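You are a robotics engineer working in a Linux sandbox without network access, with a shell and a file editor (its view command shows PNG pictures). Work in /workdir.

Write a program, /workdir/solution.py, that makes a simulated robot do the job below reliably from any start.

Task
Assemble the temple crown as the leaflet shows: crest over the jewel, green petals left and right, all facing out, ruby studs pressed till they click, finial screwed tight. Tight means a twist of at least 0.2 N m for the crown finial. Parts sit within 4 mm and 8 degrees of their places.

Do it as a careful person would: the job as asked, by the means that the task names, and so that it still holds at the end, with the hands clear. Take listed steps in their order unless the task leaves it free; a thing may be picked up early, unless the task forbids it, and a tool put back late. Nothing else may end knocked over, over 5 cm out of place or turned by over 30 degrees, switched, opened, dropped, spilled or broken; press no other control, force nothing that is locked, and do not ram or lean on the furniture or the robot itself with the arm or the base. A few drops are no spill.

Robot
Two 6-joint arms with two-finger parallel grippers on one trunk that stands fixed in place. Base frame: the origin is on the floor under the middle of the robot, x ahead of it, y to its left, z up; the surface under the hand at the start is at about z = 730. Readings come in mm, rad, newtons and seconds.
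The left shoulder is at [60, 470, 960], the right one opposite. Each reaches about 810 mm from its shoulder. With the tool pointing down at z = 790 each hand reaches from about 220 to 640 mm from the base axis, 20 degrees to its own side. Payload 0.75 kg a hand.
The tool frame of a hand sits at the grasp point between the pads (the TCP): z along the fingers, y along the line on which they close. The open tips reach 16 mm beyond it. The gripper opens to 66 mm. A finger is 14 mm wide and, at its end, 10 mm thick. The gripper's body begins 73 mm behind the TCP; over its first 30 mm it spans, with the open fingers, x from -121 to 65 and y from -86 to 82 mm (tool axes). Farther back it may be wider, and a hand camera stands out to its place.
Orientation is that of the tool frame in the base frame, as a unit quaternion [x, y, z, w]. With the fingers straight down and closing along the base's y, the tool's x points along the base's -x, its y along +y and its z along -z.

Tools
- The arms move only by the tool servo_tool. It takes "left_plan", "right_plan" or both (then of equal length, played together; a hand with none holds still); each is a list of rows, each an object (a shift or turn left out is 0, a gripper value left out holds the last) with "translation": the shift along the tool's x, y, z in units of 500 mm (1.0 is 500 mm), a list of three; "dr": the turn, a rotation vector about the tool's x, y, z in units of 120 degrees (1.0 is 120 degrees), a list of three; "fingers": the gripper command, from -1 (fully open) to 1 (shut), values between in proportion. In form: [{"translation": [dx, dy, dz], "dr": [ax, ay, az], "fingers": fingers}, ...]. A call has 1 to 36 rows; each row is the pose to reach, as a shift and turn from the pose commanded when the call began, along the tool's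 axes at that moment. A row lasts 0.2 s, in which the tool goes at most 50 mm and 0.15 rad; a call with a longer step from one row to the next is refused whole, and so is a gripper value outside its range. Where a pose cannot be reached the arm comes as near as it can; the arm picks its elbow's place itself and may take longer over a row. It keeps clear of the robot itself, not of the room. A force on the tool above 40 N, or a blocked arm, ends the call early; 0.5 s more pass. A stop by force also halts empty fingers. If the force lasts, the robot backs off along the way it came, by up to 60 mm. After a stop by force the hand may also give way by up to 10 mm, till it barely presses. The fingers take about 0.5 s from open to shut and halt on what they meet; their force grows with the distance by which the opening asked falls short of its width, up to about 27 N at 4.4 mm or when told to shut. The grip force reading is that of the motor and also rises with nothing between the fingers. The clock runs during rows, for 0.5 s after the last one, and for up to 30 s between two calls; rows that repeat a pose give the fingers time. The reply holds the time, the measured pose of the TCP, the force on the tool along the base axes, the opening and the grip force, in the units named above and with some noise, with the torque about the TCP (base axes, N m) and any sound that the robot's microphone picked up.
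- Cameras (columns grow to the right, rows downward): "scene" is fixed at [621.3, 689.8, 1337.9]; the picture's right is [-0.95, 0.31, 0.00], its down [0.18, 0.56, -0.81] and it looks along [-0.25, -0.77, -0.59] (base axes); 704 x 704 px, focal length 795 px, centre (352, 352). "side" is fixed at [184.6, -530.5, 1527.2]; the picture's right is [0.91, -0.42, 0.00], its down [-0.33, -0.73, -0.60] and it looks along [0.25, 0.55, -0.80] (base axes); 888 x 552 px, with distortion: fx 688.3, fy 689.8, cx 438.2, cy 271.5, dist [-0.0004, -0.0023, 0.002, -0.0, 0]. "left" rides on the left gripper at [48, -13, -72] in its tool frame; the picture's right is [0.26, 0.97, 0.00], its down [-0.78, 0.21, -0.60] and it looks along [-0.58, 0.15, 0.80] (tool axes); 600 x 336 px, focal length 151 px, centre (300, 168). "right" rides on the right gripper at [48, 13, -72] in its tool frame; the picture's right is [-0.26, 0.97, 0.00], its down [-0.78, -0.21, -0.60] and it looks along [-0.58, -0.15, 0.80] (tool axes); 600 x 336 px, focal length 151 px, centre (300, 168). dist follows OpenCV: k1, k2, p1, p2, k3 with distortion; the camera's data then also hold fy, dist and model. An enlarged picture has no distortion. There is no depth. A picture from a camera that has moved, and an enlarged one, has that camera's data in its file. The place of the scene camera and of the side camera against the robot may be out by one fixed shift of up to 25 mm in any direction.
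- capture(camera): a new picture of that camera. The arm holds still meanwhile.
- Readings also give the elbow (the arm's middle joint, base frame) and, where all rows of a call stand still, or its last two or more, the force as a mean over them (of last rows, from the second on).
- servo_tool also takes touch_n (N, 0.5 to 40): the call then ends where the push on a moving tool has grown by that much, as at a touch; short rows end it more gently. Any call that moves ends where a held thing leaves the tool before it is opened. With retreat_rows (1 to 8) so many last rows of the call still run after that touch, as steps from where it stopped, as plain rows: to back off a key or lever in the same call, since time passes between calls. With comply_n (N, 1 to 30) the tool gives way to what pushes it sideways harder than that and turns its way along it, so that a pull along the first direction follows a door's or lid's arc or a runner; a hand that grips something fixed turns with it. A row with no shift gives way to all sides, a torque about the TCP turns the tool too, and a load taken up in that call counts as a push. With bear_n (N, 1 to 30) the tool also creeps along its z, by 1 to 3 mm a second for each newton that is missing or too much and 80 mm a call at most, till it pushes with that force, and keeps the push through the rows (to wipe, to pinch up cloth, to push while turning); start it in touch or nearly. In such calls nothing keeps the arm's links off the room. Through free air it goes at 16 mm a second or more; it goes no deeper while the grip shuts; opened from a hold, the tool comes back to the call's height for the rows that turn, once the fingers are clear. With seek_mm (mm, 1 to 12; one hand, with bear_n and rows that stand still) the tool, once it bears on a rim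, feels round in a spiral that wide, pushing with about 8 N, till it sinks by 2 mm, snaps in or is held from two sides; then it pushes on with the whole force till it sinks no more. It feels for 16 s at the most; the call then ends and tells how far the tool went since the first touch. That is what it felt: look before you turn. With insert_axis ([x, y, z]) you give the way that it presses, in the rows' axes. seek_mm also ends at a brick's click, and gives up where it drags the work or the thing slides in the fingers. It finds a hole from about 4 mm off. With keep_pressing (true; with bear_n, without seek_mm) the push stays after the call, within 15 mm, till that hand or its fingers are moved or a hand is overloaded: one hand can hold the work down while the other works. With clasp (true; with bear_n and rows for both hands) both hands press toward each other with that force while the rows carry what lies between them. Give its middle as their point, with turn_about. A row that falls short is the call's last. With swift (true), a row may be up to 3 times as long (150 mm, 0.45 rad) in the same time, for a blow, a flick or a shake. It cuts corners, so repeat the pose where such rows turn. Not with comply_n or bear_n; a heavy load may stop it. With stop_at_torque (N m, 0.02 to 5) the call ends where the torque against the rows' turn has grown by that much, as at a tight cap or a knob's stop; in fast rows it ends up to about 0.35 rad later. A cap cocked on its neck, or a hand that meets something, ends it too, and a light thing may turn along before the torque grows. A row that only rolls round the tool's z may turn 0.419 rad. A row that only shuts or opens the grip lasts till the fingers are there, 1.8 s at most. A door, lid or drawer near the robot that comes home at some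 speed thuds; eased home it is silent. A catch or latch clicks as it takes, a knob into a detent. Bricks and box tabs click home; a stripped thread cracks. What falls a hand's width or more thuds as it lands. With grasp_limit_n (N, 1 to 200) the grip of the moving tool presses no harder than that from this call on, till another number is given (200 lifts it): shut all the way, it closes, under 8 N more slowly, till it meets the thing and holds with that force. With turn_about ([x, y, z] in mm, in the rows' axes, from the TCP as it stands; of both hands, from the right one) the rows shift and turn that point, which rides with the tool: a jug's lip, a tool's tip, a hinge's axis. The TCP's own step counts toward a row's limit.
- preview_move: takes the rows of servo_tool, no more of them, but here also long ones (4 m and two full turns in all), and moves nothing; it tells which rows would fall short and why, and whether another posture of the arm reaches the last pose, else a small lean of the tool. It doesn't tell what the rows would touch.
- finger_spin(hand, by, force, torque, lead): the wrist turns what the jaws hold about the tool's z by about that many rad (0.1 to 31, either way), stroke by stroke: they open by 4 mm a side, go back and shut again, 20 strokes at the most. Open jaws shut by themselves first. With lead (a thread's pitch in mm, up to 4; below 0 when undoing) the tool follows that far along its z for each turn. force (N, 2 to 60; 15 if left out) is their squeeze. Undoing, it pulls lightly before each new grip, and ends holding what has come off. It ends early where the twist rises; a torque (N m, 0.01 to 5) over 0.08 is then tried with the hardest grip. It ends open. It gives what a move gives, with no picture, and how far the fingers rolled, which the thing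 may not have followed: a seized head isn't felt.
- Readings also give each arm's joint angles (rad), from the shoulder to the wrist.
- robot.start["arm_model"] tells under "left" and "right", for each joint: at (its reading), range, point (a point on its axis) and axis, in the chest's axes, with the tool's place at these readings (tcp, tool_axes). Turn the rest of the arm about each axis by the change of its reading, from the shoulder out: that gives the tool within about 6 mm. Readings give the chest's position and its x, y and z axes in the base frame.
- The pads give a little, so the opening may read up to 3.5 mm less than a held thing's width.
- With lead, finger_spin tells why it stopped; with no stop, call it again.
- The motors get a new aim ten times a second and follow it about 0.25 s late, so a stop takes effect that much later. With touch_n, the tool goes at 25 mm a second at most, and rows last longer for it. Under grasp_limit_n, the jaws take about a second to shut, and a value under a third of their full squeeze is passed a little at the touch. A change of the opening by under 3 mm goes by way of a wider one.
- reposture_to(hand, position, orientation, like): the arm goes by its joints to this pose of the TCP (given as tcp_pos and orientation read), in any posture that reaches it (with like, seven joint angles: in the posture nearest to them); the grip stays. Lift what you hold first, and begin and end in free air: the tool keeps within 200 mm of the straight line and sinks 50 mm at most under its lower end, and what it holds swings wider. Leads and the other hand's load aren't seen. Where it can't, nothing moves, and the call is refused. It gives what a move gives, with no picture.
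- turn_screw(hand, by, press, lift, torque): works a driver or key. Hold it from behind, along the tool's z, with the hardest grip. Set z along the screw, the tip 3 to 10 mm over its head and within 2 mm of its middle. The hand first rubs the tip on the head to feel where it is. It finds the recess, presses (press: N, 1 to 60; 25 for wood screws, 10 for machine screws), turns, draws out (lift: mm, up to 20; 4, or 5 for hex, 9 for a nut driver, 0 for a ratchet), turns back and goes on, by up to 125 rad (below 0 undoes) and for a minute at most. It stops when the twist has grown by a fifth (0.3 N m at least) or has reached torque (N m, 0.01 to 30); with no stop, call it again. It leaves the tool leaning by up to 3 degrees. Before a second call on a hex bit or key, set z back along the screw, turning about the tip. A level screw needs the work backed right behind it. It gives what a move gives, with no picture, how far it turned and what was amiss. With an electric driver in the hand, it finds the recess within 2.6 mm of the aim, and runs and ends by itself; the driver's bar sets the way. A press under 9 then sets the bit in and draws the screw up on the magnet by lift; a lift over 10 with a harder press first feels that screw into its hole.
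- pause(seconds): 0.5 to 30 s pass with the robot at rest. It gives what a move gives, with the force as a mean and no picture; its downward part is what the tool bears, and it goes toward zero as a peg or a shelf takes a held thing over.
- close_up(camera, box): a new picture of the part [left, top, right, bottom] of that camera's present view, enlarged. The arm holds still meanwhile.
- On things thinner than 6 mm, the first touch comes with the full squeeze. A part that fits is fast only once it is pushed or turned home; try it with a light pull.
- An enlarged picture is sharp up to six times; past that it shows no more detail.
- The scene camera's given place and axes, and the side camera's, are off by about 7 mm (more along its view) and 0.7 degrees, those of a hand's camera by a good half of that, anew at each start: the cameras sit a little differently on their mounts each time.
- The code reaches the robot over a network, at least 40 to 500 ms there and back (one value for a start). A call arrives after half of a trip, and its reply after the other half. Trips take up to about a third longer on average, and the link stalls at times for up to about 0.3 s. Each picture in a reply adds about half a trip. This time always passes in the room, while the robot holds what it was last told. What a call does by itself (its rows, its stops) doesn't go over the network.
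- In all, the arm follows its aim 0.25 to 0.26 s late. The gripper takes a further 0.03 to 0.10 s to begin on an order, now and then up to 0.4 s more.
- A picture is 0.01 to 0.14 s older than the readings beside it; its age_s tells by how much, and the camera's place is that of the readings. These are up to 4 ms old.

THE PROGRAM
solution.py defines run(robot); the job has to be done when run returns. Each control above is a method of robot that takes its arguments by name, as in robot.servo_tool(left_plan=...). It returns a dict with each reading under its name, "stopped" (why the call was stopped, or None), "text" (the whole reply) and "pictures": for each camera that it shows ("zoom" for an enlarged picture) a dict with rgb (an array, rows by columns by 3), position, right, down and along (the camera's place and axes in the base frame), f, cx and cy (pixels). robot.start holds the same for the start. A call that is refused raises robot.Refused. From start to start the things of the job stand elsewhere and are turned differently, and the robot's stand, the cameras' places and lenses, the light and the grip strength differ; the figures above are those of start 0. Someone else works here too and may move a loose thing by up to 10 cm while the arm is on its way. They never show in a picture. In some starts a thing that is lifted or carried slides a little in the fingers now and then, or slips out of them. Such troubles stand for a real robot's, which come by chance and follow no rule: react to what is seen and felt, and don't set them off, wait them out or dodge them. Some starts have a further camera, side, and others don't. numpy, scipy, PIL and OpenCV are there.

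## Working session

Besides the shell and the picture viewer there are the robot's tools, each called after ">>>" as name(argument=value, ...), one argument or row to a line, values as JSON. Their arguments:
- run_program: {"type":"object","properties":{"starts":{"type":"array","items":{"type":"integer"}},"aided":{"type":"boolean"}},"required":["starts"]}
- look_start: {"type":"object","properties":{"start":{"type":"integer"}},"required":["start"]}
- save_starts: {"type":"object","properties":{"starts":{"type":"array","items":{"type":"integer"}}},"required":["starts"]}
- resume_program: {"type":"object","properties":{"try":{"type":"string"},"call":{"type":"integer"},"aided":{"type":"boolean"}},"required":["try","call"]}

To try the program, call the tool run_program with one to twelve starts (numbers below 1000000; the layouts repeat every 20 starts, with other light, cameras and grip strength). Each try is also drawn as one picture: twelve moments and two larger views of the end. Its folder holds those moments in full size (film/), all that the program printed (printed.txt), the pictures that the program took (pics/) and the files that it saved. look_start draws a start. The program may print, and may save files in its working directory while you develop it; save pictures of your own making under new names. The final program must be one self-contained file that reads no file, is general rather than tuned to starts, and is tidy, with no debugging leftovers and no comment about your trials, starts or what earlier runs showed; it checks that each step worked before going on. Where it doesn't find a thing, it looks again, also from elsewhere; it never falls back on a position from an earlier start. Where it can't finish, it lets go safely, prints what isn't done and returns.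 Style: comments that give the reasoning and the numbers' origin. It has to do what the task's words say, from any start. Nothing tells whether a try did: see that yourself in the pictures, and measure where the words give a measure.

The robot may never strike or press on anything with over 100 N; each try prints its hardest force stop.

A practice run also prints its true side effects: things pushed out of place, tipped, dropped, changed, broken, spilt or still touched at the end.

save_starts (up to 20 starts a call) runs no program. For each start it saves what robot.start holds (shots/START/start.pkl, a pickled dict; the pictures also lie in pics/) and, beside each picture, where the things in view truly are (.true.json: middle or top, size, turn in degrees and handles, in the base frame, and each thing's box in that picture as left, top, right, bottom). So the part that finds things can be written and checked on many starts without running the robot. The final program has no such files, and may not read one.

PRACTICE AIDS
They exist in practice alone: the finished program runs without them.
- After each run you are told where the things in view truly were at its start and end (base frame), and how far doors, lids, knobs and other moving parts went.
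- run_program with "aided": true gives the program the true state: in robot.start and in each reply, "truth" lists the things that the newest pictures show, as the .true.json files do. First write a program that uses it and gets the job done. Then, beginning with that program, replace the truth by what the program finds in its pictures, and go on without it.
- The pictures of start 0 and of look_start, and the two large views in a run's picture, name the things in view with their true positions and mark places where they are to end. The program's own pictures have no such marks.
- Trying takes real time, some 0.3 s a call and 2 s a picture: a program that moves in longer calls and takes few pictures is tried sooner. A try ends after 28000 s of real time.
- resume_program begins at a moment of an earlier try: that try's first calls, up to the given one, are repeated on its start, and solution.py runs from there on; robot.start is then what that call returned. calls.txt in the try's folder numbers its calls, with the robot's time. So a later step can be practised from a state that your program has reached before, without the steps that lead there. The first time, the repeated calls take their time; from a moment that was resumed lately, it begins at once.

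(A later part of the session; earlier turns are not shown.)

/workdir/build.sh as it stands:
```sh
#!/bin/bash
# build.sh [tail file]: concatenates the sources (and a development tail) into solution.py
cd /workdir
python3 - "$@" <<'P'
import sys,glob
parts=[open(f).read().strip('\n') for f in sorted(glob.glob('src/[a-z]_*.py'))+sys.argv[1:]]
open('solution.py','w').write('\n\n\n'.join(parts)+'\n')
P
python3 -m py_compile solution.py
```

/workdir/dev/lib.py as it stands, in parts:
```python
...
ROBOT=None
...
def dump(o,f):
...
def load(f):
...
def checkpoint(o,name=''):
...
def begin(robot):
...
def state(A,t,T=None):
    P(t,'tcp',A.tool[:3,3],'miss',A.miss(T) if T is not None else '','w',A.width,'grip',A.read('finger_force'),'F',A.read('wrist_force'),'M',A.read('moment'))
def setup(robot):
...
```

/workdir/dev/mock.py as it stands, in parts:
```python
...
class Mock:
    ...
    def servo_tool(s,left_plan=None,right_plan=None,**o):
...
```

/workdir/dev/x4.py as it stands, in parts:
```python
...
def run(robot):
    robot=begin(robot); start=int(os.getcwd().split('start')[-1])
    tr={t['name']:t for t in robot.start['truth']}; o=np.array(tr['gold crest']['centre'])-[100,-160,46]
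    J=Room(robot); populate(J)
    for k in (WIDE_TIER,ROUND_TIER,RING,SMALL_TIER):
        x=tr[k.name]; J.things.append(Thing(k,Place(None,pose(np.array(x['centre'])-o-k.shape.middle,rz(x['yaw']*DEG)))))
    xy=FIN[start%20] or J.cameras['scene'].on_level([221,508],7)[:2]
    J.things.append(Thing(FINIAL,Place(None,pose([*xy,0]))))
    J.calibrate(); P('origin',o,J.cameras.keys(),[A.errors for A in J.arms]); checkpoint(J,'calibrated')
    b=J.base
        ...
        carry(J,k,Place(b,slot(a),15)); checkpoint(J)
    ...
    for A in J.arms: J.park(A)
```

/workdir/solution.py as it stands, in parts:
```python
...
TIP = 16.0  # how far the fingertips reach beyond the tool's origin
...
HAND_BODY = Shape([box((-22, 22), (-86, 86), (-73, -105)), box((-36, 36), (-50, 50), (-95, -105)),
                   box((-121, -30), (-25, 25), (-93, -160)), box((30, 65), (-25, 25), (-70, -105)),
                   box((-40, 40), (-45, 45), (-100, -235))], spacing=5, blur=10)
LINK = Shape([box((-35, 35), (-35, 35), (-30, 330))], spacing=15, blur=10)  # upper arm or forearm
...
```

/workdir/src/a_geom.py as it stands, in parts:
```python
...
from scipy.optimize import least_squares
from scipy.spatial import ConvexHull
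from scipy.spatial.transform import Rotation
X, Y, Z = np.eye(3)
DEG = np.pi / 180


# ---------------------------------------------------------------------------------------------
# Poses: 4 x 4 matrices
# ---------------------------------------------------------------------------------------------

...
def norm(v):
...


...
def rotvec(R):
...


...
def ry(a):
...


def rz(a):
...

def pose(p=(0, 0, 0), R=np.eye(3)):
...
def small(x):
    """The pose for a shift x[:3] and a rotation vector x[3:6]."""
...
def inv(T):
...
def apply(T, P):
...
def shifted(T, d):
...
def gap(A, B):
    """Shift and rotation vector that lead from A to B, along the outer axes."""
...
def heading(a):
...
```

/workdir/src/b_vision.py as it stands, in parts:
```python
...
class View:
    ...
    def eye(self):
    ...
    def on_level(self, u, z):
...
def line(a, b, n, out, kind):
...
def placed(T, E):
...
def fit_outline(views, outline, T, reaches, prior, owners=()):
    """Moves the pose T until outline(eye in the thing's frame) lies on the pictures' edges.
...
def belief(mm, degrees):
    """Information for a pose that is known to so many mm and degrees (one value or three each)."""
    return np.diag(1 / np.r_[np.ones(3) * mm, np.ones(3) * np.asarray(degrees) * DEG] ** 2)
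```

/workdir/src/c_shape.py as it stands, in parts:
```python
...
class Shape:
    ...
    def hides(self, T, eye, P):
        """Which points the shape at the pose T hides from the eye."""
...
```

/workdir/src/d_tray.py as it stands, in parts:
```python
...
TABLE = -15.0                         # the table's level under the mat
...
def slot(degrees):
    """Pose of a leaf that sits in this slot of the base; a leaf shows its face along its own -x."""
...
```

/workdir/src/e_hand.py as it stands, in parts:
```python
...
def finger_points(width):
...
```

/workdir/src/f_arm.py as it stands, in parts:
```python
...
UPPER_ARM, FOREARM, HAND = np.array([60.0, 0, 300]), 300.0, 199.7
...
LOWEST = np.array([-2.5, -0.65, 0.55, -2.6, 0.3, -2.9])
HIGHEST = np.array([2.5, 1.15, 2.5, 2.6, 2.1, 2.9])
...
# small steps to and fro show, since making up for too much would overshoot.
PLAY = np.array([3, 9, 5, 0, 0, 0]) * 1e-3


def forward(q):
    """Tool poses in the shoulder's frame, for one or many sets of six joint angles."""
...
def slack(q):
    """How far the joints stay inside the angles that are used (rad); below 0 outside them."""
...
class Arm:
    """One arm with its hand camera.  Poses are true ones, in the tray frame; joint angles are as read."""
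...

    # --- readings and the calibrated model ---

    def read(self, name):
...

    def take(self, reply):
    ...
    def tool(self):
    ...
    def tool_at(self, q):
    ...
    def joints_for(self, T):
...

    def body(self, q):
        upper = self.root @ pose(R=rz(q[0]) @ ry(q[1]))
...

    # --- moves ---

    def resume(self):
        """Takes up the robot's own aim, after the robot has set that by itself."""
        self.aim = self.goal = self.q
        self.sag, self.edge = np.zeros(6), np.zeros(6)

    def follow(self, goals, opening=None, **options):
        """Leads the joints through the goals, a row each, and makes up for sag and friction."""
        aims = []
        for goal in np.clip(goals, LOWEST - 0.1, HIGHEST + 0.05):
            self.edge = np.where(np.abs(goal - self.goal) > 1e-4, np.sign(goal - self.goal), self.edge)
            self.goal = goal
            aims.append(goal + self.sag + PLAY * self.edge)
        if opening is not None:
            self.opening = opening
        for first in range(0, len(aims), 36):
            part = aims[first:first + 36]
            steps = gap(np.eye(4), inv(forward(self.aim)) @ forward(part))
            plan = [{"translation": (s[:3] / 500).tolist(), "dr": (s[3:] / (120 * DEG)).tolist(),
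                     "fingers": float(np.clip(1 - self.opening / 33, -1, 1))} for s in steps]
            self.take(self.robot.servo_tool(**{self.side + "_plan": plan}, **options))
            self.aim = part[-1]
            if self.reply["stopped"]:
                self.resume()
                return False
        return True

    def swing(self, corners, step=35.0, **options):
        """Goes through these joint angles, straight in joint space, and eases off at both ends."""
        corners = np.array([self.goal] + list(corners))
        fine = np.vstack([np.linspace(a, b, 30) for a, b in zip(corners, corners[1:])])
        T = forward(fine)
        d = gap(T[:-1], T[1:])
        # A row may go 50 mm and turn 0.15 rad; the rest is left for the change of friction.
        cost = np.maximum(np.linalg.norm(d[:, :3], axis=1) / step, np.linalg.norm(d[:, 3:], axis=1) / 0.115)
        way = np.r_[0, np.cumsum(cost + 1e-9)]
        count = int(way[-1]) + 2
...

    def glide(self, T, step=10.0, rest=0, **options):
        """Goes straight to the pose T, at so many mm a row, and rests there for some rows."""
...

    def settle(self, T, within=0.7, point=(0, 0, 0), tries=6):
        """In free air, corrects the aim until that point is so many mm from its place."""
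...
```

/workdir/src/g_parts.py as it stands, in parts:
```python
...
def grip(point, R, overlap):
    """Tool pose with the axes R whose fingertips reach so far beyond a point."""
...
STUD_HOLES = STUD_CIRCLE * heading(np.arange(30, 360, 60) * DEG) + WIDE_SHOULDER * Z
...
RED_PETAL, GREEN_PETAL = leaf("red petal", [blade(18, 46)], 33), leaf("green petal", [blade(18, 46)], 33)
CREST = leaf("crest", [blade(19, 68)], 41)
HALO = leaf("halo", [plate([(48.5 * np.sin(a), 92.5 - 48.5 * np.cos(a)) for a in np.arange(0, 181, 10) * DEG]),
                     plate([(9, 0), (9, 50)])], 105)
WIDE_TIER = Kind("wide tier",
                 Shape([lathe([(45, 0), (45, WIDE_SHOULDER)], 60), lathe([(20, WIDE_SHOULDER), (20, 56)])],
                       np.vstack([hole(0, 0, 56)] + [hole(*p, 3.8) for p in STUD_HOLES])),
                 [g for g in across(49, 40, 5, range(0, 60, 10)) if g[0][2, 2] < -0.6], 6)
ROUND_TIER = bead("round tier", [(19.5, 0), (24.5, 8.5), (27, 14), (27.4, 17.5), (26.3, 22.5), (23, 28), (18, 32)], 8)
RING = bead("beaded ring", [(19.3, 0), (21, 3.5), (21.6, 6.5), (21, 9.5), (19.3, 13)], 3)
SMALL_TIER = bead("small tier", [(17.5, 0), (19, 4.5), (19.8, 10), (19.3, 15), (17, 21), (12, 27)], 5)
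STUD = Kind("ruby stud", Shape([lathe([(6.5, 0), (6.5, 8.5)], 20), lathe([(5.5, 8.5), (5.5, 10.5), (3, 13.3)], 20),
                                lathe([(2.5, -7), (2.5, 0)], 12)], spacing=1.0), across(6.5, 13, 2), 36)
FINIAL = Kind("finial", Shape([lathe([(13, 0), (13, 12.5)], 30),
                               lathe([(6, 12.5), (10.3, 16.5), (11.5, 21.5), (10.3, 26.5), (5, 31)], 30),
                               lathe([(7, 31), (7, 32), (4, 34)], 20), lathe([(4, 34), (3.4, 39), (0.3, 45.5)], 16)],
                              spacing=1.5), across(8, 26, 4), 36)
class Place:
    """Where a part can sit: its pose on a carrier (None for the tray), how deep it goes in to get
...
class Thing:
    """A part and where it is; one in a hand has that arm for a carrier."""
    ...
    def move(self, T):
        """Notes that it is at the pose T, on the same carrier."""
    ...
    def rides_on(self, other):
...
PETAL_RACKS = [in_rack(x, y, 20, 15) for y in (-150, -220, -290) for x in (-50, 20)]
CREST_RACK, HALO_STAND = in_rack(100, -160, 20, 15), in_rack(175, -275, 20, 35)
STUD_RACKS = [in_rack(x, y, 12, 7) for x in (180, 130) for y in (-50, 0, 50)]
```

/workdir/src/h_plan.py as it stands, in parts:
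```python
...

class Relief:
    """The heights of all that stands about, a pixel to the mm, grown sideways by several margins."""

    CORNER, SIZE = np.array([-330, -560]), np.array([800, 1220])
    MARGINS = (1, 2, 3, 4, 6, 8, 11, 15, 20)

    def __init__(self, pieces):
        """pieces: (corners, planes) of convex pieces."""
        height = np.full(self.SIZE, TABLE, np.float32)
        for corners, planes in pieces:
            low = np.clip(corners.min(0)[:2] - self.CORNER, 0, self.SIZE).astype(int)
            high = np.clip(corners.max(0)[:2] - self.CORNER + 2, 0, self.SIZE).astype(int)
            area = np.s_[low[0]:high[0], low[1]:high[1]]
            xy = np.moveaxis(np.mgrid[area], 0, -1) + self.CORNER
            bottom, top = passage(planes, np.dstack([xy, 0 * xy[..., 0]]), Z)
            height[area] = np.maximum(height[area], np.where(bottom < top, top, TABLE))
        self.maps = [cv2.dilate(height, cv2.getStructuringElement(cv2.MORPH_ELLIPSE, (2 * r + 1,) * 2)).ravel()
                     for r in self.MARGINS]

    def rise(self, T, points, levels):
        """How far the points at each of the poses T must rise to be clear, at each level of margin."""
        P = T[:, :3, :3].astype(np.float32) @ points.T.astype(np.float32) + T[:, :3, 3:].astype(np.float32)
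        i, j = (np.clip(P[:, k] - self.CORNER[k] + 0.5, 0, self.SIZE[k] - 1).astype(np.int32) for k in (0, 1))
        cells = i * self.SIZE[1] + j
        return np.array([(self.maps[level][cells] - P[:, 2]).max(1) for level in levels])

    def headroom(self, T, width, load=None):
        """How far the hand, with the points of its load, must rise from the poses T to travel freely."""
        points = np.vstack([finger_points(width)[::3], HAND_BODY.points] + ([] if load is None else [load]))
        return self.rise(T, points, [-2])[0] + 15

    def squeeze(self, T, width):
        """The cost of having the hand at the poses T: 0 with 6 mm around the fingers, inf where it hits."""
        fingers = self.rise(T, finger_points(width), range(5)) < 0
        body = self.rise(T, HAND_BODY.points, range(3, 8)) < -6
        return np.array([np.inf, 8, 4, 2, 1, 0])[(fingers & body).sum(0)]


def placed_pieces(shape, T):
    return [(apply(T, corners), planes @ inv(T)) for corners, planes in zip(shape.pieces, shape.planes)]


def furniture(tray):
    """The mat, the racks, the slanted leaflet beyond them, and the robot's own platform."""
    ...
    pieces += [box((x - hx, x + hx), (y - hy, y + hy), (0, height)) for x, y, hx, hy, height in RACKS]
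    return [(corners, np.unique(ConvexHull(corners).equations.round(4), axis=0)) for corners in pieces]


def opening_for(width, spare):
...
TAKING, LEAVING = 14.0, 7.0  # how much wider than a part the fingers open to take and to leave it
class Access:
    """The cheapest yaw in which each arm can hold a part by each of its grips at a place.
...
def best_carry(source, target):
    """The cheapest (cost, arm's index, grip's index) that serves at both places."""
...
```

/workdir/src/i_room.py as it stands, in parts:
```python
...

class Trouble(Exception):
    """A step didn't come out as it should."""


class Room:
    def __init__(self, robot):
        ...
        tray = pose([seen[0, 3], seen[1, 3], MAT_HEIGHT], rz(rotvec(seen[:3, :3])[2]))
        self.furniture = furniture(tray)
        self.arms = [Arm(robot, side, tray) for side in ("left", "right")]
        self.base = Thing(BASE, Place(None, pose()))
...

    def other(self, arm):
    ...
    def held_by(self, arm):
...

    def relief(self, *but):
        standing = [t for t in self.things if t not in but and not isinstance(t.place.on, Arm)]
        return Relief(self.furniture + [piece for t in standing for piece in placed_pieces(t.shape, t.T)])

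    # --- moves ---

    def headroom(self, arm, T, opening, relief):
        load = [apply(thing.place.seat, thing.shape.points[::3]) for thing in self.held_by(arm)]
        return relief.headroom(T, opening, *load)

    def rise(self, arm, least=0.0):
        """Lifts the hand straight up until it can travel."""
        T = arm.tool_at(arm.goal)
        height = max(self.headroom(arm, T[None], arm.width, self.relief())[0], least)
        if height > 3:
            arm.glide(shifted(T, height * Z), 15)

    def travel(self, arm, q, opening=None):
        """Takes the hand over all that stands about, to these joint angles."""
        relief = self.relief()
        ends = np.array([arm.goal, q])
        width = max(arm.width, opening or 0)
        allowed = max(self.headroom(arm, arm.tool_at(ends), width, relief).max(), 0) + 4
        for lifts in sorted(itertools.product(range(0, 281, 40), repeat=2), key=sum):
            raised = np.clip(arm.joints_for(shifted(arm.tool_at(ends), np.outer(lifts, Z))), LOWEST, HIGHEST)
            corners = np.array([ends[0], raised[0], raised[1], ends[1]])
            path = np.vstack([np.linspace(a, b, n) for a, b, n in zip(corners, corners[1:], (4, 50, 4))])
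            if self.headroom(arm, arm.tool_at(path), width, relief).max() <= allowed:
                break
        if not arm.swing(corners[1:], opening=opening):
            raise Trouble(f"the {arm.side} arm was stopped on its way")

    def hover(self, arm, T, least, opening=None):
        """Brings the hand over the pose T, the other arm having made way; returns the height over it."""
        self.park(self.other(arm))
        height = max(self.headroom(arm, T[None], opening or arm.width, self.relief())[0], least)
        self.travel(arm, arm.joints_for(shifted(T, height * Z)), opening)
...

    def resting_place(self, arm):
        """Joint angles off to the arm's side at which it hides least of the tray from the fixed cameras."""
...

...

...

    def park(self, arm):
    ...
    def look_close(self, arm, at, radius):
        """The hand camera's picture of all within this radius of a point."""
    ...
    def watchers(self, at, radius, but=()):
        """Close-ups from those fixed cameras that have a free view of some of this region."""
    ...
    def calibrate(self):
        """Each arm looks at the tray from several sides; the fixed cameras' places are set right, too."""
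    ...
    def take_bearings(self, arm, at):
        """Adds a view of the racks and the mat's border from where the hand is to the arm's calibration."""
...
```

View /workdir/v/a.png

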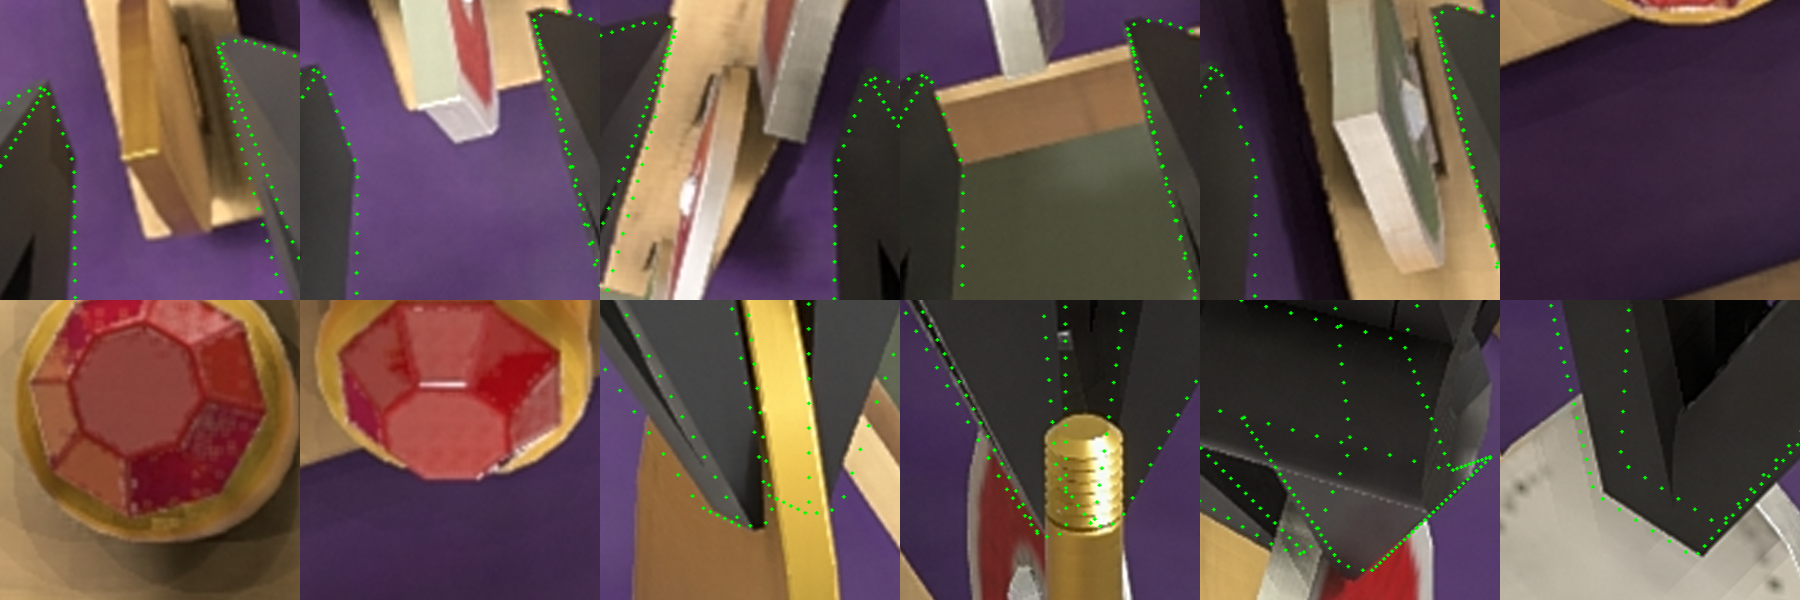

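```bash
cd /workdir && cat > ed.py <<'E'
def sub(f,a,b,n=1):
    f='/workdir/'+f; s=open(f).read(); assert a in s,(f,a); open(f,'w').write(s.replace(a,b) if n==0 else s.replace(a,b,n))
def between(f,a,b,new):
    """replaces from the start of a up to (not including) b; b=None: to the end"""
    f='/workdir/'+f; s=open(f).read(); i=s.index(a); j=len(s) if b is None else s.index(b,i+1); open(f,'w').write(s[:i]+new+s[j:])
E
python3 - <<'E'
from ed import *
sub('src/a_geom.py','from scipy.spatial import ConvexHull','from scipy.sparse.csgraph import dijkstra\nfrom scipy.spatial import ConvexHull')
sub('src/f_arm.py','''PLAY = np.array([3, 9, 5, 0, 0, 0]) * 1e-3
''','''PLAY = np.array([3, 9, 5, 2, 0, 4]) * 1e-3
STIFFNESS = np.array([100, 250, 200, 45, 80, 10]) * 1e3  # N mm for each rad that a joint is off its aim
''')
between('src/f_arm.py','    def resume(self):','    def swing(','''    def resume(self):
        """Takes up the robot's own aim, after the robot has set that by itself."""
        self.aim = self.goal = self.q
        self.sag, self.edge = np.zeros(6), np.zeros(6)

    def send(self, aims, **options):
        """Plays these aims for the joints, a row each; a row that would be too long is split."""
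        aims = np.vstack([self.aim, aims])
        d = gap(forward(aims[:-1]), forward(aims[1:]))
        counts = np.maximum(np.linalg.norm(d[:, :3], axis=1) / 45, np.linalg.norm(d[:, 3:], axis=1) / 0.14) + 1
        aims = np.vstack([np.linspace(a, b, int(n) + 1)[1:] for a, b, n in zip(aims, aims[1:], counts)])
        for first in range(0, len(aims), 36):
            part = aims[first:first + 36]
            steps = gap(np.eye(4), inv(forward(self.aim)) @ forward(part))
            plan = [{"translation": (s[:3] / 500).tolist(), "dr": (s[3:] / (120 * DEG)).tolist(),
                     "fingers": float(np.clip(1 - self.opening / 33, -1, 1))} for s in steps]
            self.take(self.robot.servo_tool(**{self.side + "_plan": plan}, **options))
            self.aim = part[-1]
            if self.reply["stopped"]:
                self.resume()
                return False
        return True

    def follow(self, goals, opening=None, **options):
        """Leads the joints through the goals, and makes up for sag and friction."""
        aims = []
        for goal in np.clip(goals, LOWEST - 0.1, HIGHEST + 0.05):
            self.edge = np.where(np.abs(goal - self.goal) > 1e-4, np.sign(goal - self.goal), self.edge)
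            self.goal = goal
            aims.append(goal + self.sag + PLAY * self.edge)
        if opening is not None:
            self.opening = opening
        return self.send(aims, **options)

''')
between('src/f_arm.py','    def settle(',None,'''    def levers(self, point):
        """How a point that rides with the tool moves with each joint (3 x 6, mm a rad)."""
        moved = self.tool_at(self.q + 1e-4 * np.eye(6)) @ np.r_[point, 1]
        return (moved[:, :3] - apply(self.tool, point)).T / 1e-4

    def settle(self, T, within, point=TIP, tries=4):
        """In free air, corrects the aim until that point is so many mm from the upright through its place."""
        goal = self.joints_for(T)
        self.sag += self.goal - goal
        self.goal = goal
        for _ in range(tries):
            miss, error = self.miss(T, point), goal - self.q
            if norm(miss[:2]) < within and abs(miss[2]) < 2.5 and norm(gap(self.tool, T)[3:]) < 1.5 * DEG:
                break
            # The big joints can't be set to the mm across their play, so what is left after a rough
            # setting of these goes to the two wrist joints that swing the tool sideways.  Those
            # stray by some 4 mrad all the time, so only 0.8 of it is made up for.
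            step = np.where(np.abs(error) > [0.004, 0.004, 0.005, 0.025, 0.025, 0.012], error, 0)
            levers = self.levers(point)[:2]
            wrist = levers[:, 3:5]
            step[3:5] -= 0.8 * np.linalg.solve(wrist.T @ wrist + 30 ** 2 * np.eye(2), wrist.T @ (miss[:2] + levers @ step))
            self.edge = np.where(step != 0, np.sign(step), self.edge)
            self.sag += step
            self.follow([goal])

    def press(self, force, point):
        """Bears down on what stops that point, with about so many N, at 2 N more a row.

        A lower aim would push sideways as well, since the arm is softer in some ways than in others;
        so each joint's aim is moved by what its share of this force bends it."""
        bend = -self.levers(point)[2] / STIFFNESS
        rest = self.goal + self.sag + PLAY * np.sign(bend)
        now = np.clip((self.aim - rest) @ (STIFFNESS * bend) / (bend @ (STIFFNESS * bend)), 0, force)
        self.edge = np.sign(bend)
        return self.send(rest + np.outer(np.linspace(now, force, int((force - now) / 2) + 2)[1:], bend))
''')
between('src/h_plan.py','class Relief:','def placed_pieces','''class Relief:
    """The heights of all that stands about, a pixel to the mm."""

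    CORNER, SIZE = np.array([-330, -560]), np.array([800, 1220])

    def __init__(self, pieces, ground=None):
        """pieces: (corners, planes) of convex pieces that stand on another relief or on the table."""
        height = np.full(self.SIZE, TABLE, np.float32) if ground is None else ground.height.copy()
        for corners, planes in pieces:
            low = np.clip(corners.min(0)[:2] - self.CORNER, 0, self.SIZE).astype(int)
            high = np.clip(corners.max(0)[:2] - self.CORNER + 2, 0, self.SIZE).astype(int)
            area = np.s_[low[0]:high[0], low[1]:high[1]]
            xy = np.moveaxis(np.mgrid[area], 0, -1) + self.CORNER
            bottom, top = passage(planes, np.dstack([xy, 0 * xy[..., 0]]), Z)
            height[area] = np.maximum(height[area], np.where(bottom < top, top, TABLE))
        self.height, self.grown = height, {}

    def widened(self, margin):
        if margin not in self.grown:
            disc = cv2.getStructuringElement(cv2.MORPH_ELLIPSE, (2 * margin + 1,) * 2)
            self.grown[margin] = cv2.dilate(np.ceil(self.height).astype(np.int16), disc).ravel()
        return self.grown[margin]

    def rise(self, T, points, margins):
        """How far the points at each of the poses T must rise to be clear by each sideways margin."""
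        P = T[:, :3, :3].astype(np.float32) @ points.T.astype(np.float32) + T[:, :3, 3:].astype(np.float32)
        i, j = (np.clip(P[:, k] - self.CORNER[k] + 0.5, 0, self.SIZE[k] - 1).astype(np.int32) for k in (0, 1))
        cells = i * self.SIZE[1] + j
        return np.array([(self.widened(margin)[cells] - P[:, 2]).max(1) for margin in margins])

    def squeeze(self, T, width):
        """The cost of having the hand at the poses T: 0 with 6 mm around the fingers, inf where it hits."""
        fingers = self.rise(T, finger_points(width), (1, 2, 3, 4, 6)) < 0
        body = self.rise(T, HAND_BODY.points, (4, 6, 8, 11, 15)) < -6
        return np.array([np.inf, 8, 4, 2, 1, 0])[(fingers & body).sum(0)]


class Passage:
    """Tells where an arm is free to travel, with its fingers so far open and the points of its load."""

    # The arm strays by up to a cm on its way.  Narrower margins do only at the ends of a route.
    MARGINS = np.array([15, 8, 4, 2])

    def __init__(self, arm, relief, width, loads):
        self.arm, self.relief = arm, relief
        self.points = np.vstack([finger_points(width)[::3], HAND_BODY.points] + loads)

    def headroom(self, T):
        """How far the hand must rise from the pose T to travel freely."""
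        return self.relief.rise(T[None], self.points, self.MARGINS[:1])[0, 0] + self.MARGINS[0] + 1

    def grade(self, q):
        """How many of the margins hand and forearm keep at these joint angles."""
        rise = np.maximum(self.relief.rise(self.arm.tool_at(q), self.points, self.MARGINS),
                          self.relief.rise(self.arm.links(q)[1], LINK.points, self.MARGINS))
        return (rise < -self.MARGINS[:, None]).sum(0)

    def route(self, start, goal):
        """The joint angles at the corners of a free route, found among random ones near the straight one."""
        ends = np.array([start, goal])
        spots, grades = self.arm.tool_at(ends)[:, :3, 3], self.grade(ends)

        def free(q):
            near = np.linalg.norm(self.arm.tool_at(q)[:, None, :3, 3] - spots, axis=-1) < 50
            return self.grade(q) >= np.where(near, grades, len(self.MARGINS)).min(1)

        def length(step):
            return np.linalg.norm(step * [500, 500, 400, 250, 250, 150], axis=-1)

        rng = np.random.default_rng(0)
        along = np.clip(rng.uniform(-0.3, 1.3, (400, 1)), 0, 1)
        aside = rng.normal(size=(400, 6)) * [0.15, 0.3, 0.3, 0.3, 0.3, 0.2] * rng.uniform(0, 1.3, (400, 1))
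        nodes = np.clip(start + along * (goal - start) + aside, LOWEST, HIGHEST)
        nodes = np.vstack([ends, nodes[free(nodes)]])
        cost = length(nodes[:, None] - nodes) + 30
        # Only the legs of the shortest route are checked; a blocked one is struck out.
        for _ in range(1500):
            lengths, before = dijkstra(cost, indices=1, return_predecessors=True)
            if np.isinf(lengths[0]):
                break
            route = [0]
            while route[-1] != 1:
                route.append(before[route[-1]])
            for i, j in zip(route, route[1:]):
                if not free(np.linspace(nodes[i], nodes[j], int(cost[i, j] / 6))).all():
                    cost[i, j] = cost[j, i] = np.inf
                    break
            else:
                return nodes[route[1:]]
        raise Trouble(f"there is no free way for the {self.arm.side} arm")


''')
sub('src/h_plan.py','''    return [(corners, np.unique(ConvexHull(corners).equations.round(4), axis=0)) for corners in pieces]''','''    return Relief([(corners, np.unique(ConvexHull(corners).equations.round(4), axis=0)) for corners in pieces])''')
between('src/f_arm.py','    def body(self, q):','    # --- moves','''    def links(self, q):
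        """The poses of the upper arm and of the forearm."""
        upper = self.root @ pose(R=rz(q[..., 0]) @ ry(q[..., 1]))
        return upper, upper @ pose(UPPER_ARM, ry(q[..., 2]))

    def body(self, q):
        return [(self, HAND_BODY, self.tool_at(q))] + [(self, LINK, T) for T in self.links(q)]

''')
sub('src/i_room.py','''class Trouble(Exception):
    """A step didn't come out as it should."""


''','')
sub('src/a_geom.py','''DEG = np.pi / 180
''','''DEG = np.pi / 180


class Trouble(Exception):
    """A step didn't come out as it should."""
''')
sub('src/i_room.py','        self.furniture = furniture(tray)\n','        self.furniture, self.last_relief = furniture(tray), (None, None)\n')
between('src/i_room.py','    def relief(self','    def resting_place','''    def relief(self, *but):
        standing = [(t.shape, t.T) for t in self.things if t not in but and not isinstance(t.place.on, Arm)]
        key = b"".join(T.tobytes() for _, T in standing)
        if key != self.last_relief[0]:
            self.last_relief = key, Relief([piece for one in standing for piece in placed_pieces(*one)], self.furniture)
        return self.last_relief[1]

    # --- moves ---

    def passage(self, arm, opening=None):
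        loads = [apply(thing.place.seat, thing.shape.points[::3]) for thing in self.held_by(arm)]
        return Passage(arm, self.relief(), max(arm.width, opening or 0), loads)

    def clear_height(self, arm, T, least, opening=None):
        """The height over the pose T from which the hand can travel, or as near to it as the arm reaches."""
        heights = np.linspace(0, max(self.passage(arm, opening).headroom(T), least), 30)
        room = slack(arm.joints_for(shifted(T, np.outer(heights, Z))))
        return heights[np.cumprod(room >= min(room[0], 0) - 0.02).sum() - 1]

    def rise(self, arm, least=0.0):
        T = arm.tool_at(arm.goal)
        height = self.clear_height(arm, T, least)
        if height > 3:
            arm.glide(shifted(T, height * Z), 15)

    def travel(self, arm, q, opening=None):
        """Takes the hand over all that stands about, to these joint angles."""
        if not arm.swing(self.passage(arm, opening).route(arm.goal, q), opening=opening):
            raise Trouble(f"the {arm.side} arm was stopped on its way")

    def hover(self, arm, T, least, opening=None):
        """Brings the hand over the pose T, the other arm having made way."""
        self.park(self.other(arm))
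        self.travel(arm, arm.joints_for(shifted(T, self.clear_height(arm, T, least, opening) * Z)), opening)

''')
sub('src/b_vision.py','''    return np.diag(1 / np.r_[np.ones(3) * mm, np.ones(3) * np.asarray(degrees) * DEG] ** 2)''','''    return np.diag(1 / np.r_[np.ones(3) * mm, np.ones(3) * np.asarray(degrees) * DEG] ** 2)


def belief_for(T, information, frame):
    """Information for the pose T, from one that is given in the axes and about the origin of a frame."""
    back = frame[:3, :3].T
    lever = np.cross(np.eye(3), frame[:3, 3] - T[:3, 3]).T
    M = np.block([[back, back @ lever], [np.zeros((3, 3)), back]])
    return M.T @ information @ M''')
E
```

```text
(no output)
```

```bash
cd /workdir && cat > src/k_handling.py <<'E'
# ---------------------------------------------------------------------------------------------
# Taking and putting
# ---------------------------------------------------------------------------------------------

# The fingers centre and square what they hold; it can slide, and swing about their closing line.
IN_HAND = belief([2, 0.6, 2], [1.5, 4, 1.5])
# Offsets of one try after the other at a mouth, which takes a part from about 1.5 mm off.
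PECKS = np.vstack([np.zeros((2, 3)), 1.7 * heading(np.array([0, 180, 90, 270]) * DEG),
                   2.8 * heading(np.array([45, 225, 135, 315]) * DEG)])


class Handler(Finder):
    def take(self, arm, thing, index, turn):
        """Picks a thing up by the grip of this index, with the yaw `turn` among those that look the same."""
        kind, depth = thing.kind, thing.place.depth
        hold, width = kind.grips[index], kind.widths[index]
        thing.move(thing.T @ kind.turns[turn])
        self.hover(arm, thing.T @ hold, 45, float(opening_for(width, TAKING)))
        self.take_bearings(arm, thing.middle)
        self.confirm(arm, thing)
        top = apply(thing.T, thing.shape.points)[:, 2].max()
        near = min(top - apply(thing.T @ hold, TIP)[2] + 8, 24) * Z
        arm.glide(shifted(thing.T @ hold, near), 8)
        arm.settle(shifted(thing.T @ hold, near), 1.5, tries=3)
        self.confirm(arm, thing)
        T = thing.T @ hold
        arm.glide(T, 5)
        arm.settle(T, 1.0, tries=3)
        arm.grip(0)
        if not -4.5 < arm.width - width < 2:
            arm.grip(float(opening_for(max(width, arm.width), TAKING)))
            raise Trouble(f"the fingers didn't close on the {kind.name}")
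        thing.place = Place(arm, small(gap(pose(), inv(arm.tool) @ T) * [1, 0, 1, 0, 1, 0]) @ inv(hold))
        arm.glide(shifted(arm.tool_at(arm.goal), (depth + 10) * Z), 4)
        self.rise(arm)

    def line_up(self, arm, thing, place, turn):
        """Holds the thing just over its place and measures both; returns the tool's pose for sitting there."""
        def seated():
            return place.T @ thing.kind.turns[turn] @ inv(thing.place.seat)

        self.hover(arm, seated(), place.depth + 25)
        self.take_bearings(arm, place.T[:3, 3])
        above = shifted(seated(), (place.depth + 10) * Z)
        arm.glide(above, 8)
        arm.settle(above, 2, tries=2)
        at = apply(thing.T, thing.shape.low[2] * Z)
        views = [self.look_close(arm, at, thing.shape.radius + 30)] + self.watchers(at, 70, [thing])
        self.note(views, thing)
        if place.on is not None:
            self.measure_crown(views)
        fit = self.measure([thing], views, belief_for(thing.T, IN_HAND, arm.tool @ pose(TIP - 4 * Z)))
        if fit.share > 0.45:
            thing.move(fit.T)
        return seated()

    def sink(self, arm, seat, tip, height, stride):
        """Lowers the tool until the tip is so high over its seat; False if it is held up by 4 mm first."""
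        slack_air = arm.tool_at(arm.goal)[2, 3] - arm.tool[2, 3]
        while arm.miss(seat, tip)[2] > height + 0.3:
            goal = arm.tool_at(arm.goal)
            if arm.tool[2, 3] - goal[2, 3] + slack_air > 4:
                return False
            arm.glide(shifted(goal, -np.clip(arm.miss(seat, tip)[2] - height + 1, 2, stride) * Z), 3)
        return True

    def enter(self, arm, thing, seat, depth):
        """Feels the thing into a mouth that is so high over its seat."""
        tip = apply(thing.place.seat, thing.shape.low[2] * Z)
        for offset in PECKS:
            over = shifted(seat, offset + (depth + 3) * Z)
            arm.glide(shifted(over, 3 * Z), 4)
            arm.glide(over, 3)
            arm.settle(over, 0.7, tip)
            if self.sink(arm, seat, tip, depth - 4, 8):
                return tip
        raise Trouble(f"the {thing.kind.name} doesn't go in")

    def put(self, arm, thing, place, turn):
        seat = self.line_up(arm, thing, place, turn)
        tip = self.enter(arm, thing, seat, place.depth)
        self.sink(arm, seat, tip, -1, 12)
        for force in np.arange(4, place.push + 1, 4):
            arm.press(force, tip)
            self.mark("press", arm, seat, tip, force)
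            if "click" in arm.reply["text"]:
                break
        self.let_go(arm, thing, Place(place.on, place.seat @ thing.kind.turns[turn], place.depth))

    def let_go(self, arm, thing, place):
        goal = arm.tool_at(arm.goal)
        arm.glide(shifted(goal, (arm.tool[2, 3] - goal[2, 3] - 1) * Z), 3)
        thing.place = place
        arm.grip(float(opening_for(arm.width + 1, LEAVING)))
        arm.glide(shifted(arm.tool_at(arm.goal), 20 * Z), 5)
        self.rise(arm, 25)
E
cat > src/j_finder.py <<'E'
# ---------------------------------------------------------------------------------------------
# Finding and measuring things
# ---------------------------------------------------------------------------------------------

class Finder(Room):
    def crown(self):
        return [thing for thing in self.things if thing is self.base or thing.rides_on(self.base)]

    def measure(self, things, views, prior, reaches=(6, 4, 3, 2)):
        """Fits things that move as one to the views; the pose is that of the first."""
        seats = [inv(things[0].T) @ thing.T for thing in things]

        def outline(eye):
            parts = []
            for thing, seat in zip(things, seats):
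                E = placed(seat, thing.shape.outline(apply(inv(seat), eye)))
                for other, other_seat in zip(things, seats):
                    if other is not thing:
                        E = E[~other.shape.hides(other_seat, eye, E[:, :3])]
                parts.append(E)
            return np.vstack(parts)

        return fit_outline(views, outline, things[0].T, reaches, prior, things)

    def measure_crown(self, views):
        fit = self.measure(self.crown(), views, belief([3, 3, 0.1], [0.05, 0.05, 3]), (9, 6, 4, 3, 2))
        if fit.share > 0.45:
            self.base.move(fit.T)

    def confirm(self, arm, thing):
        view = self.look_close(arm, thing.middle, 1.5 * thing.shape.radius + 10)
        self.note([view], thing)
        fit = self.measure([thing], [view], belief([3, 3, 0.5], [1, 1, 3]), (12, 8, 5, 3, 2))
        if fit.share > 0.45:
            thing.move(fit.T)
E
cat > dev/hooks.py <<'E'
def wrap_log(cls,name,after):
    f=getattr(cls,name)
    def g(s,*a,**k):
        ctx=after(s,a,None,True); r=f(s,*a,**k); after(s,a,r,ctx); return r
    setattr(cls,name,g)
def _measure(s,a,r,ctx):
    if ctx is True: return a[0][0].T.copy()
    g=gap(ctx,r.T); P('  fit',a[0][0].kind.name,len(a[1]),'v',r.hits,round(r.share,2),g[:3],g[3:]/DEG)
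wrap_log(Finder,'measure',_measure)
def _settle(s,a,r,ctx):
    pt=a[2] if len(a)>2 else TIP
    if ctx is True: return (ROBOT.n,s.miss(a[0],pt))
    P('  settle',ctx[1],'->',s.miss(a[0],pt),'in',ROBOT.n-ctx[0],'turn',gap(a[0],s.tool)[3:]/DEG)
wrap_log(Arm,'settle',_settle)
def _sink(s,a,r,ctx):
    if ctx is True: return ROBOT.n
    P('  sink to',a[3],r,a[0].miss(a[1],a[2]),'in',ROBOT.n-ctx,'F',a[0].read('wrist_force'))
wrap_log(Handler,'sink',_sink)
def _grip(s,a,r,ctx):
    if ctx is True: return s.tool
    P('  grip',a[0],'w',s.width,'f',s.read('finger_force'),'moved',gap(ctx,s.tool)[:3])
wrap_log(Arm,'grip',_grip)
def note(s,views,thing):
    for i,v in enumerate(views):
        v=copy.copy(v); v.things=[(t.kind.name,t.T) for t in [thing]+s.crown()]; v.solids=[(o.kind.name if isinstance(o,Thing) else o.side,None,T) for o,sh,T in v.solids]; dump(v,f'p{ROBOT.n:04d}_{i}_{thing.kind.name.replace(" ","")}.pkl')
Finder.note=note
def mark(s,what,arm,seat,tip,x): P('  ',what,x,arm.miss(seat,tip),'F',arm.read('wrist_force'),'w',arm.width)
Finder.mark=mark
E
cat > dev/x6.py <<'E'
FIN={0:None,19:(207,221),1:(191,104),14:(142,85)}
def carry(J,kind,place,cands=None):
    best=None; cands=cands or [t for t in J.things if t.kind is kind and not t.rides_on(J.base)]
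    for t in cands:
        rel=J.relief(t); a,b=Access(J.arms,rel,kind,t.place,TAKING),Access(J.arms,rel,kind,place,LEAVING); c=best_carry(a,b)
        if best is None or c[0]<best[0]: best=(c[0],t,[(a,b)])
        if kind.name.endswith('petal') or kind is HALO:
            for p in PETAL_RACKS+[CREST_RACK]+[Place(J.base,slot(x),15,4) for x in range(0,360,45)]:
                if any(o is not t and norm(o.T[:3,3]-p.T[:3,3])<5 for o in J.things): continue
                for flip in (0,np.pi):
                    m=Access(J.arms,rel,kind,Place(p.on,p.seat@pose(R=rz(flip)),p.depth,4),TAKING)
                    cc=best_carry(a,m)[0]+best_carry(m,b)[0]+6
                    if cc<best[0]: best=(cc,t,[(a,m),(m,b)])
    cost,t,legs=best
    if not np.isfinite(cost): P('== NO PLAN',kind.name); return t
    for a,b in legs:
        c,i,g=best_carry(a,b); G=kind.grips[g]; A=J.arms[i]
        P('==',kind.name,t.T[:3,3],'->',b.place.T[:3,3],'LR'[i],round(c,1),'lean',round(np.arctan2(-G[2,0],-G[2,2])/DEG))
        J.take(A,t,g,a.turn[i,g]); J.put(A,t,b.place,b.turn[i,g])
        v=J.look_close(A,t.middle,t.shape.radius*1.5+15); J.note([v],t); J.measure([t],[v],belief(2,2))
        P('  truth',[(x['centre'],x['yaw'],x['tilt']) for x in ROBOT.last.get('truth',[]) if kind.name in x['name'] and norm(x['centre']-J.o-t.middle)<20],'model',t.middle+J.o,'base',J.base.T[:2,3],rotvec(J.base.T[:3,:3])[2]/DEG)
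    return t
def populate(J):
    J.things+=[Thing(k,p) for k,p in zip([RED_PETAL,RED_PETAL,GREEN_PETAL,RED_PETAL,RED_PETAL,GREEN_PETAL],PETAL_RACKS)]
    J.things+=[Thing(CREST,CREST_RACK),Thing(HALO,HALO_STAND)]+[Thing(STUD,p) for p in STUD_RACKS]
def run(robot):
    robot=begin(robot); start=int(os.getcwd().split('start')[-1])
    tr={t['name']:t for t in robot.start['truth']}; o=np.array(tr['gold crest']['centre'])-[100,-160,46]
    J=Handler(robot); populate(J); J.o=o
    for k in (WIDE_TIER,ROUND_TIER,RING,SMALL_TIER):
        x=tr[k.name]; J.things.append(Thing(k,Place(None,pose(np.array(x['centre'])-o-k.shape.middle,rz(x['yaw']*DEG)))))
    xy=FIN[start%20] or J.cameras['scene'].on_level([221,508],7)[:2]
    J.things.append(Thing(FINIAL,Place(None,pose([*xy,0]))))
    J.calibrate(); P('origin',o,J.cameras.keys()); checkpoint(J,'calibrated')
    b=J.base
    for k,a in [(CREST,180)]+[(RED_PETAL,a) for a in(45,135,315,225)]+[(GREEN_PETAL,90),(GREEN_PETAL,270)] if start<20 else []:
        carry(J,k,Place(b,slot(a),15,8)); checkpoint(J)
    w=carry(J,WIDE_TIER,Place(b,pose(36*Z),135,4)); checkpoint(J)
    for p in STUD_HOLES[:6 if start<20 else 2]: carry(J,STUD,Place(w,pose(p),7,32)); checkpoint(J)
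    for k,z in((ROUND_TIER,92),(RING,124),(SMALL_TIER,137)): carry(J,k,Place(b,pose(z*Z),171-z,4)); checkpoint(J)
    for A in J.arms: J.park(A)
    checkpoint(J)
E
./build.sh dev/lib.py dev/hooks.py dev/x6.py && cat /tmp/patch.py && time python3 dev/mock.py 0 "exec(open('/tmp/patch.py').read())" ; grep "==" /tmp/m_start0/log.txt; tail -3 /tmp/m_start0/log.txt
```

```text
_cal=Room.calibrate
def cal(s):
    try: _cal(s)
    except Trouble as e: print('trouble',e)
Room.calibrate=cal
_tb=Room.take_bearings
Arm.learn=lambda *a: None
_g=Arm.glide
_put=put
def _miss(self,T,point=(0,0,0)):
    m=apply(self.tool,point)-apply(T,point); 
    if sys._getframe(1).f_code.co_name=='put': m[2]=max(m[2],0)
    return m
Arm.miss=_missTraceback (most recent call last):
  File "/workdir/dev/mock.py", line 29, in <module>
    if len(sys.argv)>2: exec(sys.argv[2])
                        ~~~~^^^^^^^^^^^^^
  File "<string>", line 1, in <module>
  File "<string>", line 9, in <module>
NameError: name 'put' is not defined

real	0m1.857s
user	0m1.863s
sys	0m0.205s
```

```bash
cd /workdir && cat > dev/patch.py <<'E'
_cal=Room.calibrate
def cal(s):
    try: _cal(s)
    except Trouble as e: print('trouble',e)
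Room.calibrate=cal
Arm.learn=lambda *a: None
Finder.note=lambda *a: None
_m=Finder.measure
def meas(s,things,*a,**k):
    f=_m(s,things,*a,**k); f.T=things[0].T; f.share=0.9; return f
Finder.measure=meas
_g=Arm.grip
def grp(s,o,**k):
    r=_g(s,o,**k)
    if o==0: s.reply[s.side+'_gripper_width']=ROBOT._r.r[s.side+'_gripper_width']=sys._getframe(1).f_locals.get('width',3)
    return r
Arm.grip=grp
E
time python3 dev/mock.py 0 "exec(open('/workdir/dev/patch.py').read())" ; grep "==" /tmp/m_start0/log.txt; tail -3 /tmp/m_start0/log.txt
```

```text
trouble the left hand's camera doesn't make out the tray
[37 29] == crest [ 100. -160.   20.] -> [-52.   0.  36.] R 2.2 lean -23
[66 64] == red petal [  20. -220.   20.] -> [36.77 36.77 36.  ] R 2.8 lean -30
[93 99] == red petal [  20. -150.   20.] -> [-36.77  36.77  36.  ] R 2.3 lean 23
[119 131] == red petal [ -50. -290.   20.] -> [ 36.77 -36.77  36.  ] R 2.7 lean 30
[146 165] == red petal [ -50. -150.   20.] -> [-36.77 -36.77  36.  ] R 0.8 lean 30
[173 193] == green petal [  20. -290.   20.] -> [ 0. 52. 36.] R 0.3 lean -23
[201 235] == green petal [ -50. -220.   20.] -> [ -0. -52.  36.] R 0.2 lean -23
[229 266] == wide tier [ 55. 131.   0.] -> [ 0.  0. 36.] L 0.6 lean 30
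[272 324] == ruby stud [130. -50.  12.] -> [-26.85  15.5   75.  ] R 1.6 lean 7
[307 371] == ruby stud [130.   0.  12.] -> [-26.85 -15.5   75.  ] R 2.7 lean 23
[338 408] == ruby stud [180. -50.  12.] -> [ -0. -31.  75.] R 0.7 lean 23
[370 444] == ruby stud [180.   0.  12.] -> [ 26.85 -15.5   75.  ] R 2.0 lean 30
[409 489] == ruby stud [130.  50.  12.] -> [26.85 15.5  75.  ] L 5.2 lean -38
[448 540] == ruby stud [180.  50.  12.] -> [ 0. 31. 75.] L 2.1 lean 38
[485 583] == round tier [-78. 362.   0.] -> [ 0.  0. 92.] L 0.3 lean -23
[528 632] == beaded ring [143.  248.   -0.5] -> [  0.   0. 124.] L 0.3 lean 23
[568 676] == small tier [101.  353.   -0.5] -> [  0.   0. 137.] L 0.2 lean 23
[607 716] checkpoint 607 
[608 720]    !! servo_tool None ['']
[608 720] checkpoint 608 
real	0m51.186s
user	0m51.711s
sys	0m1.076s
```

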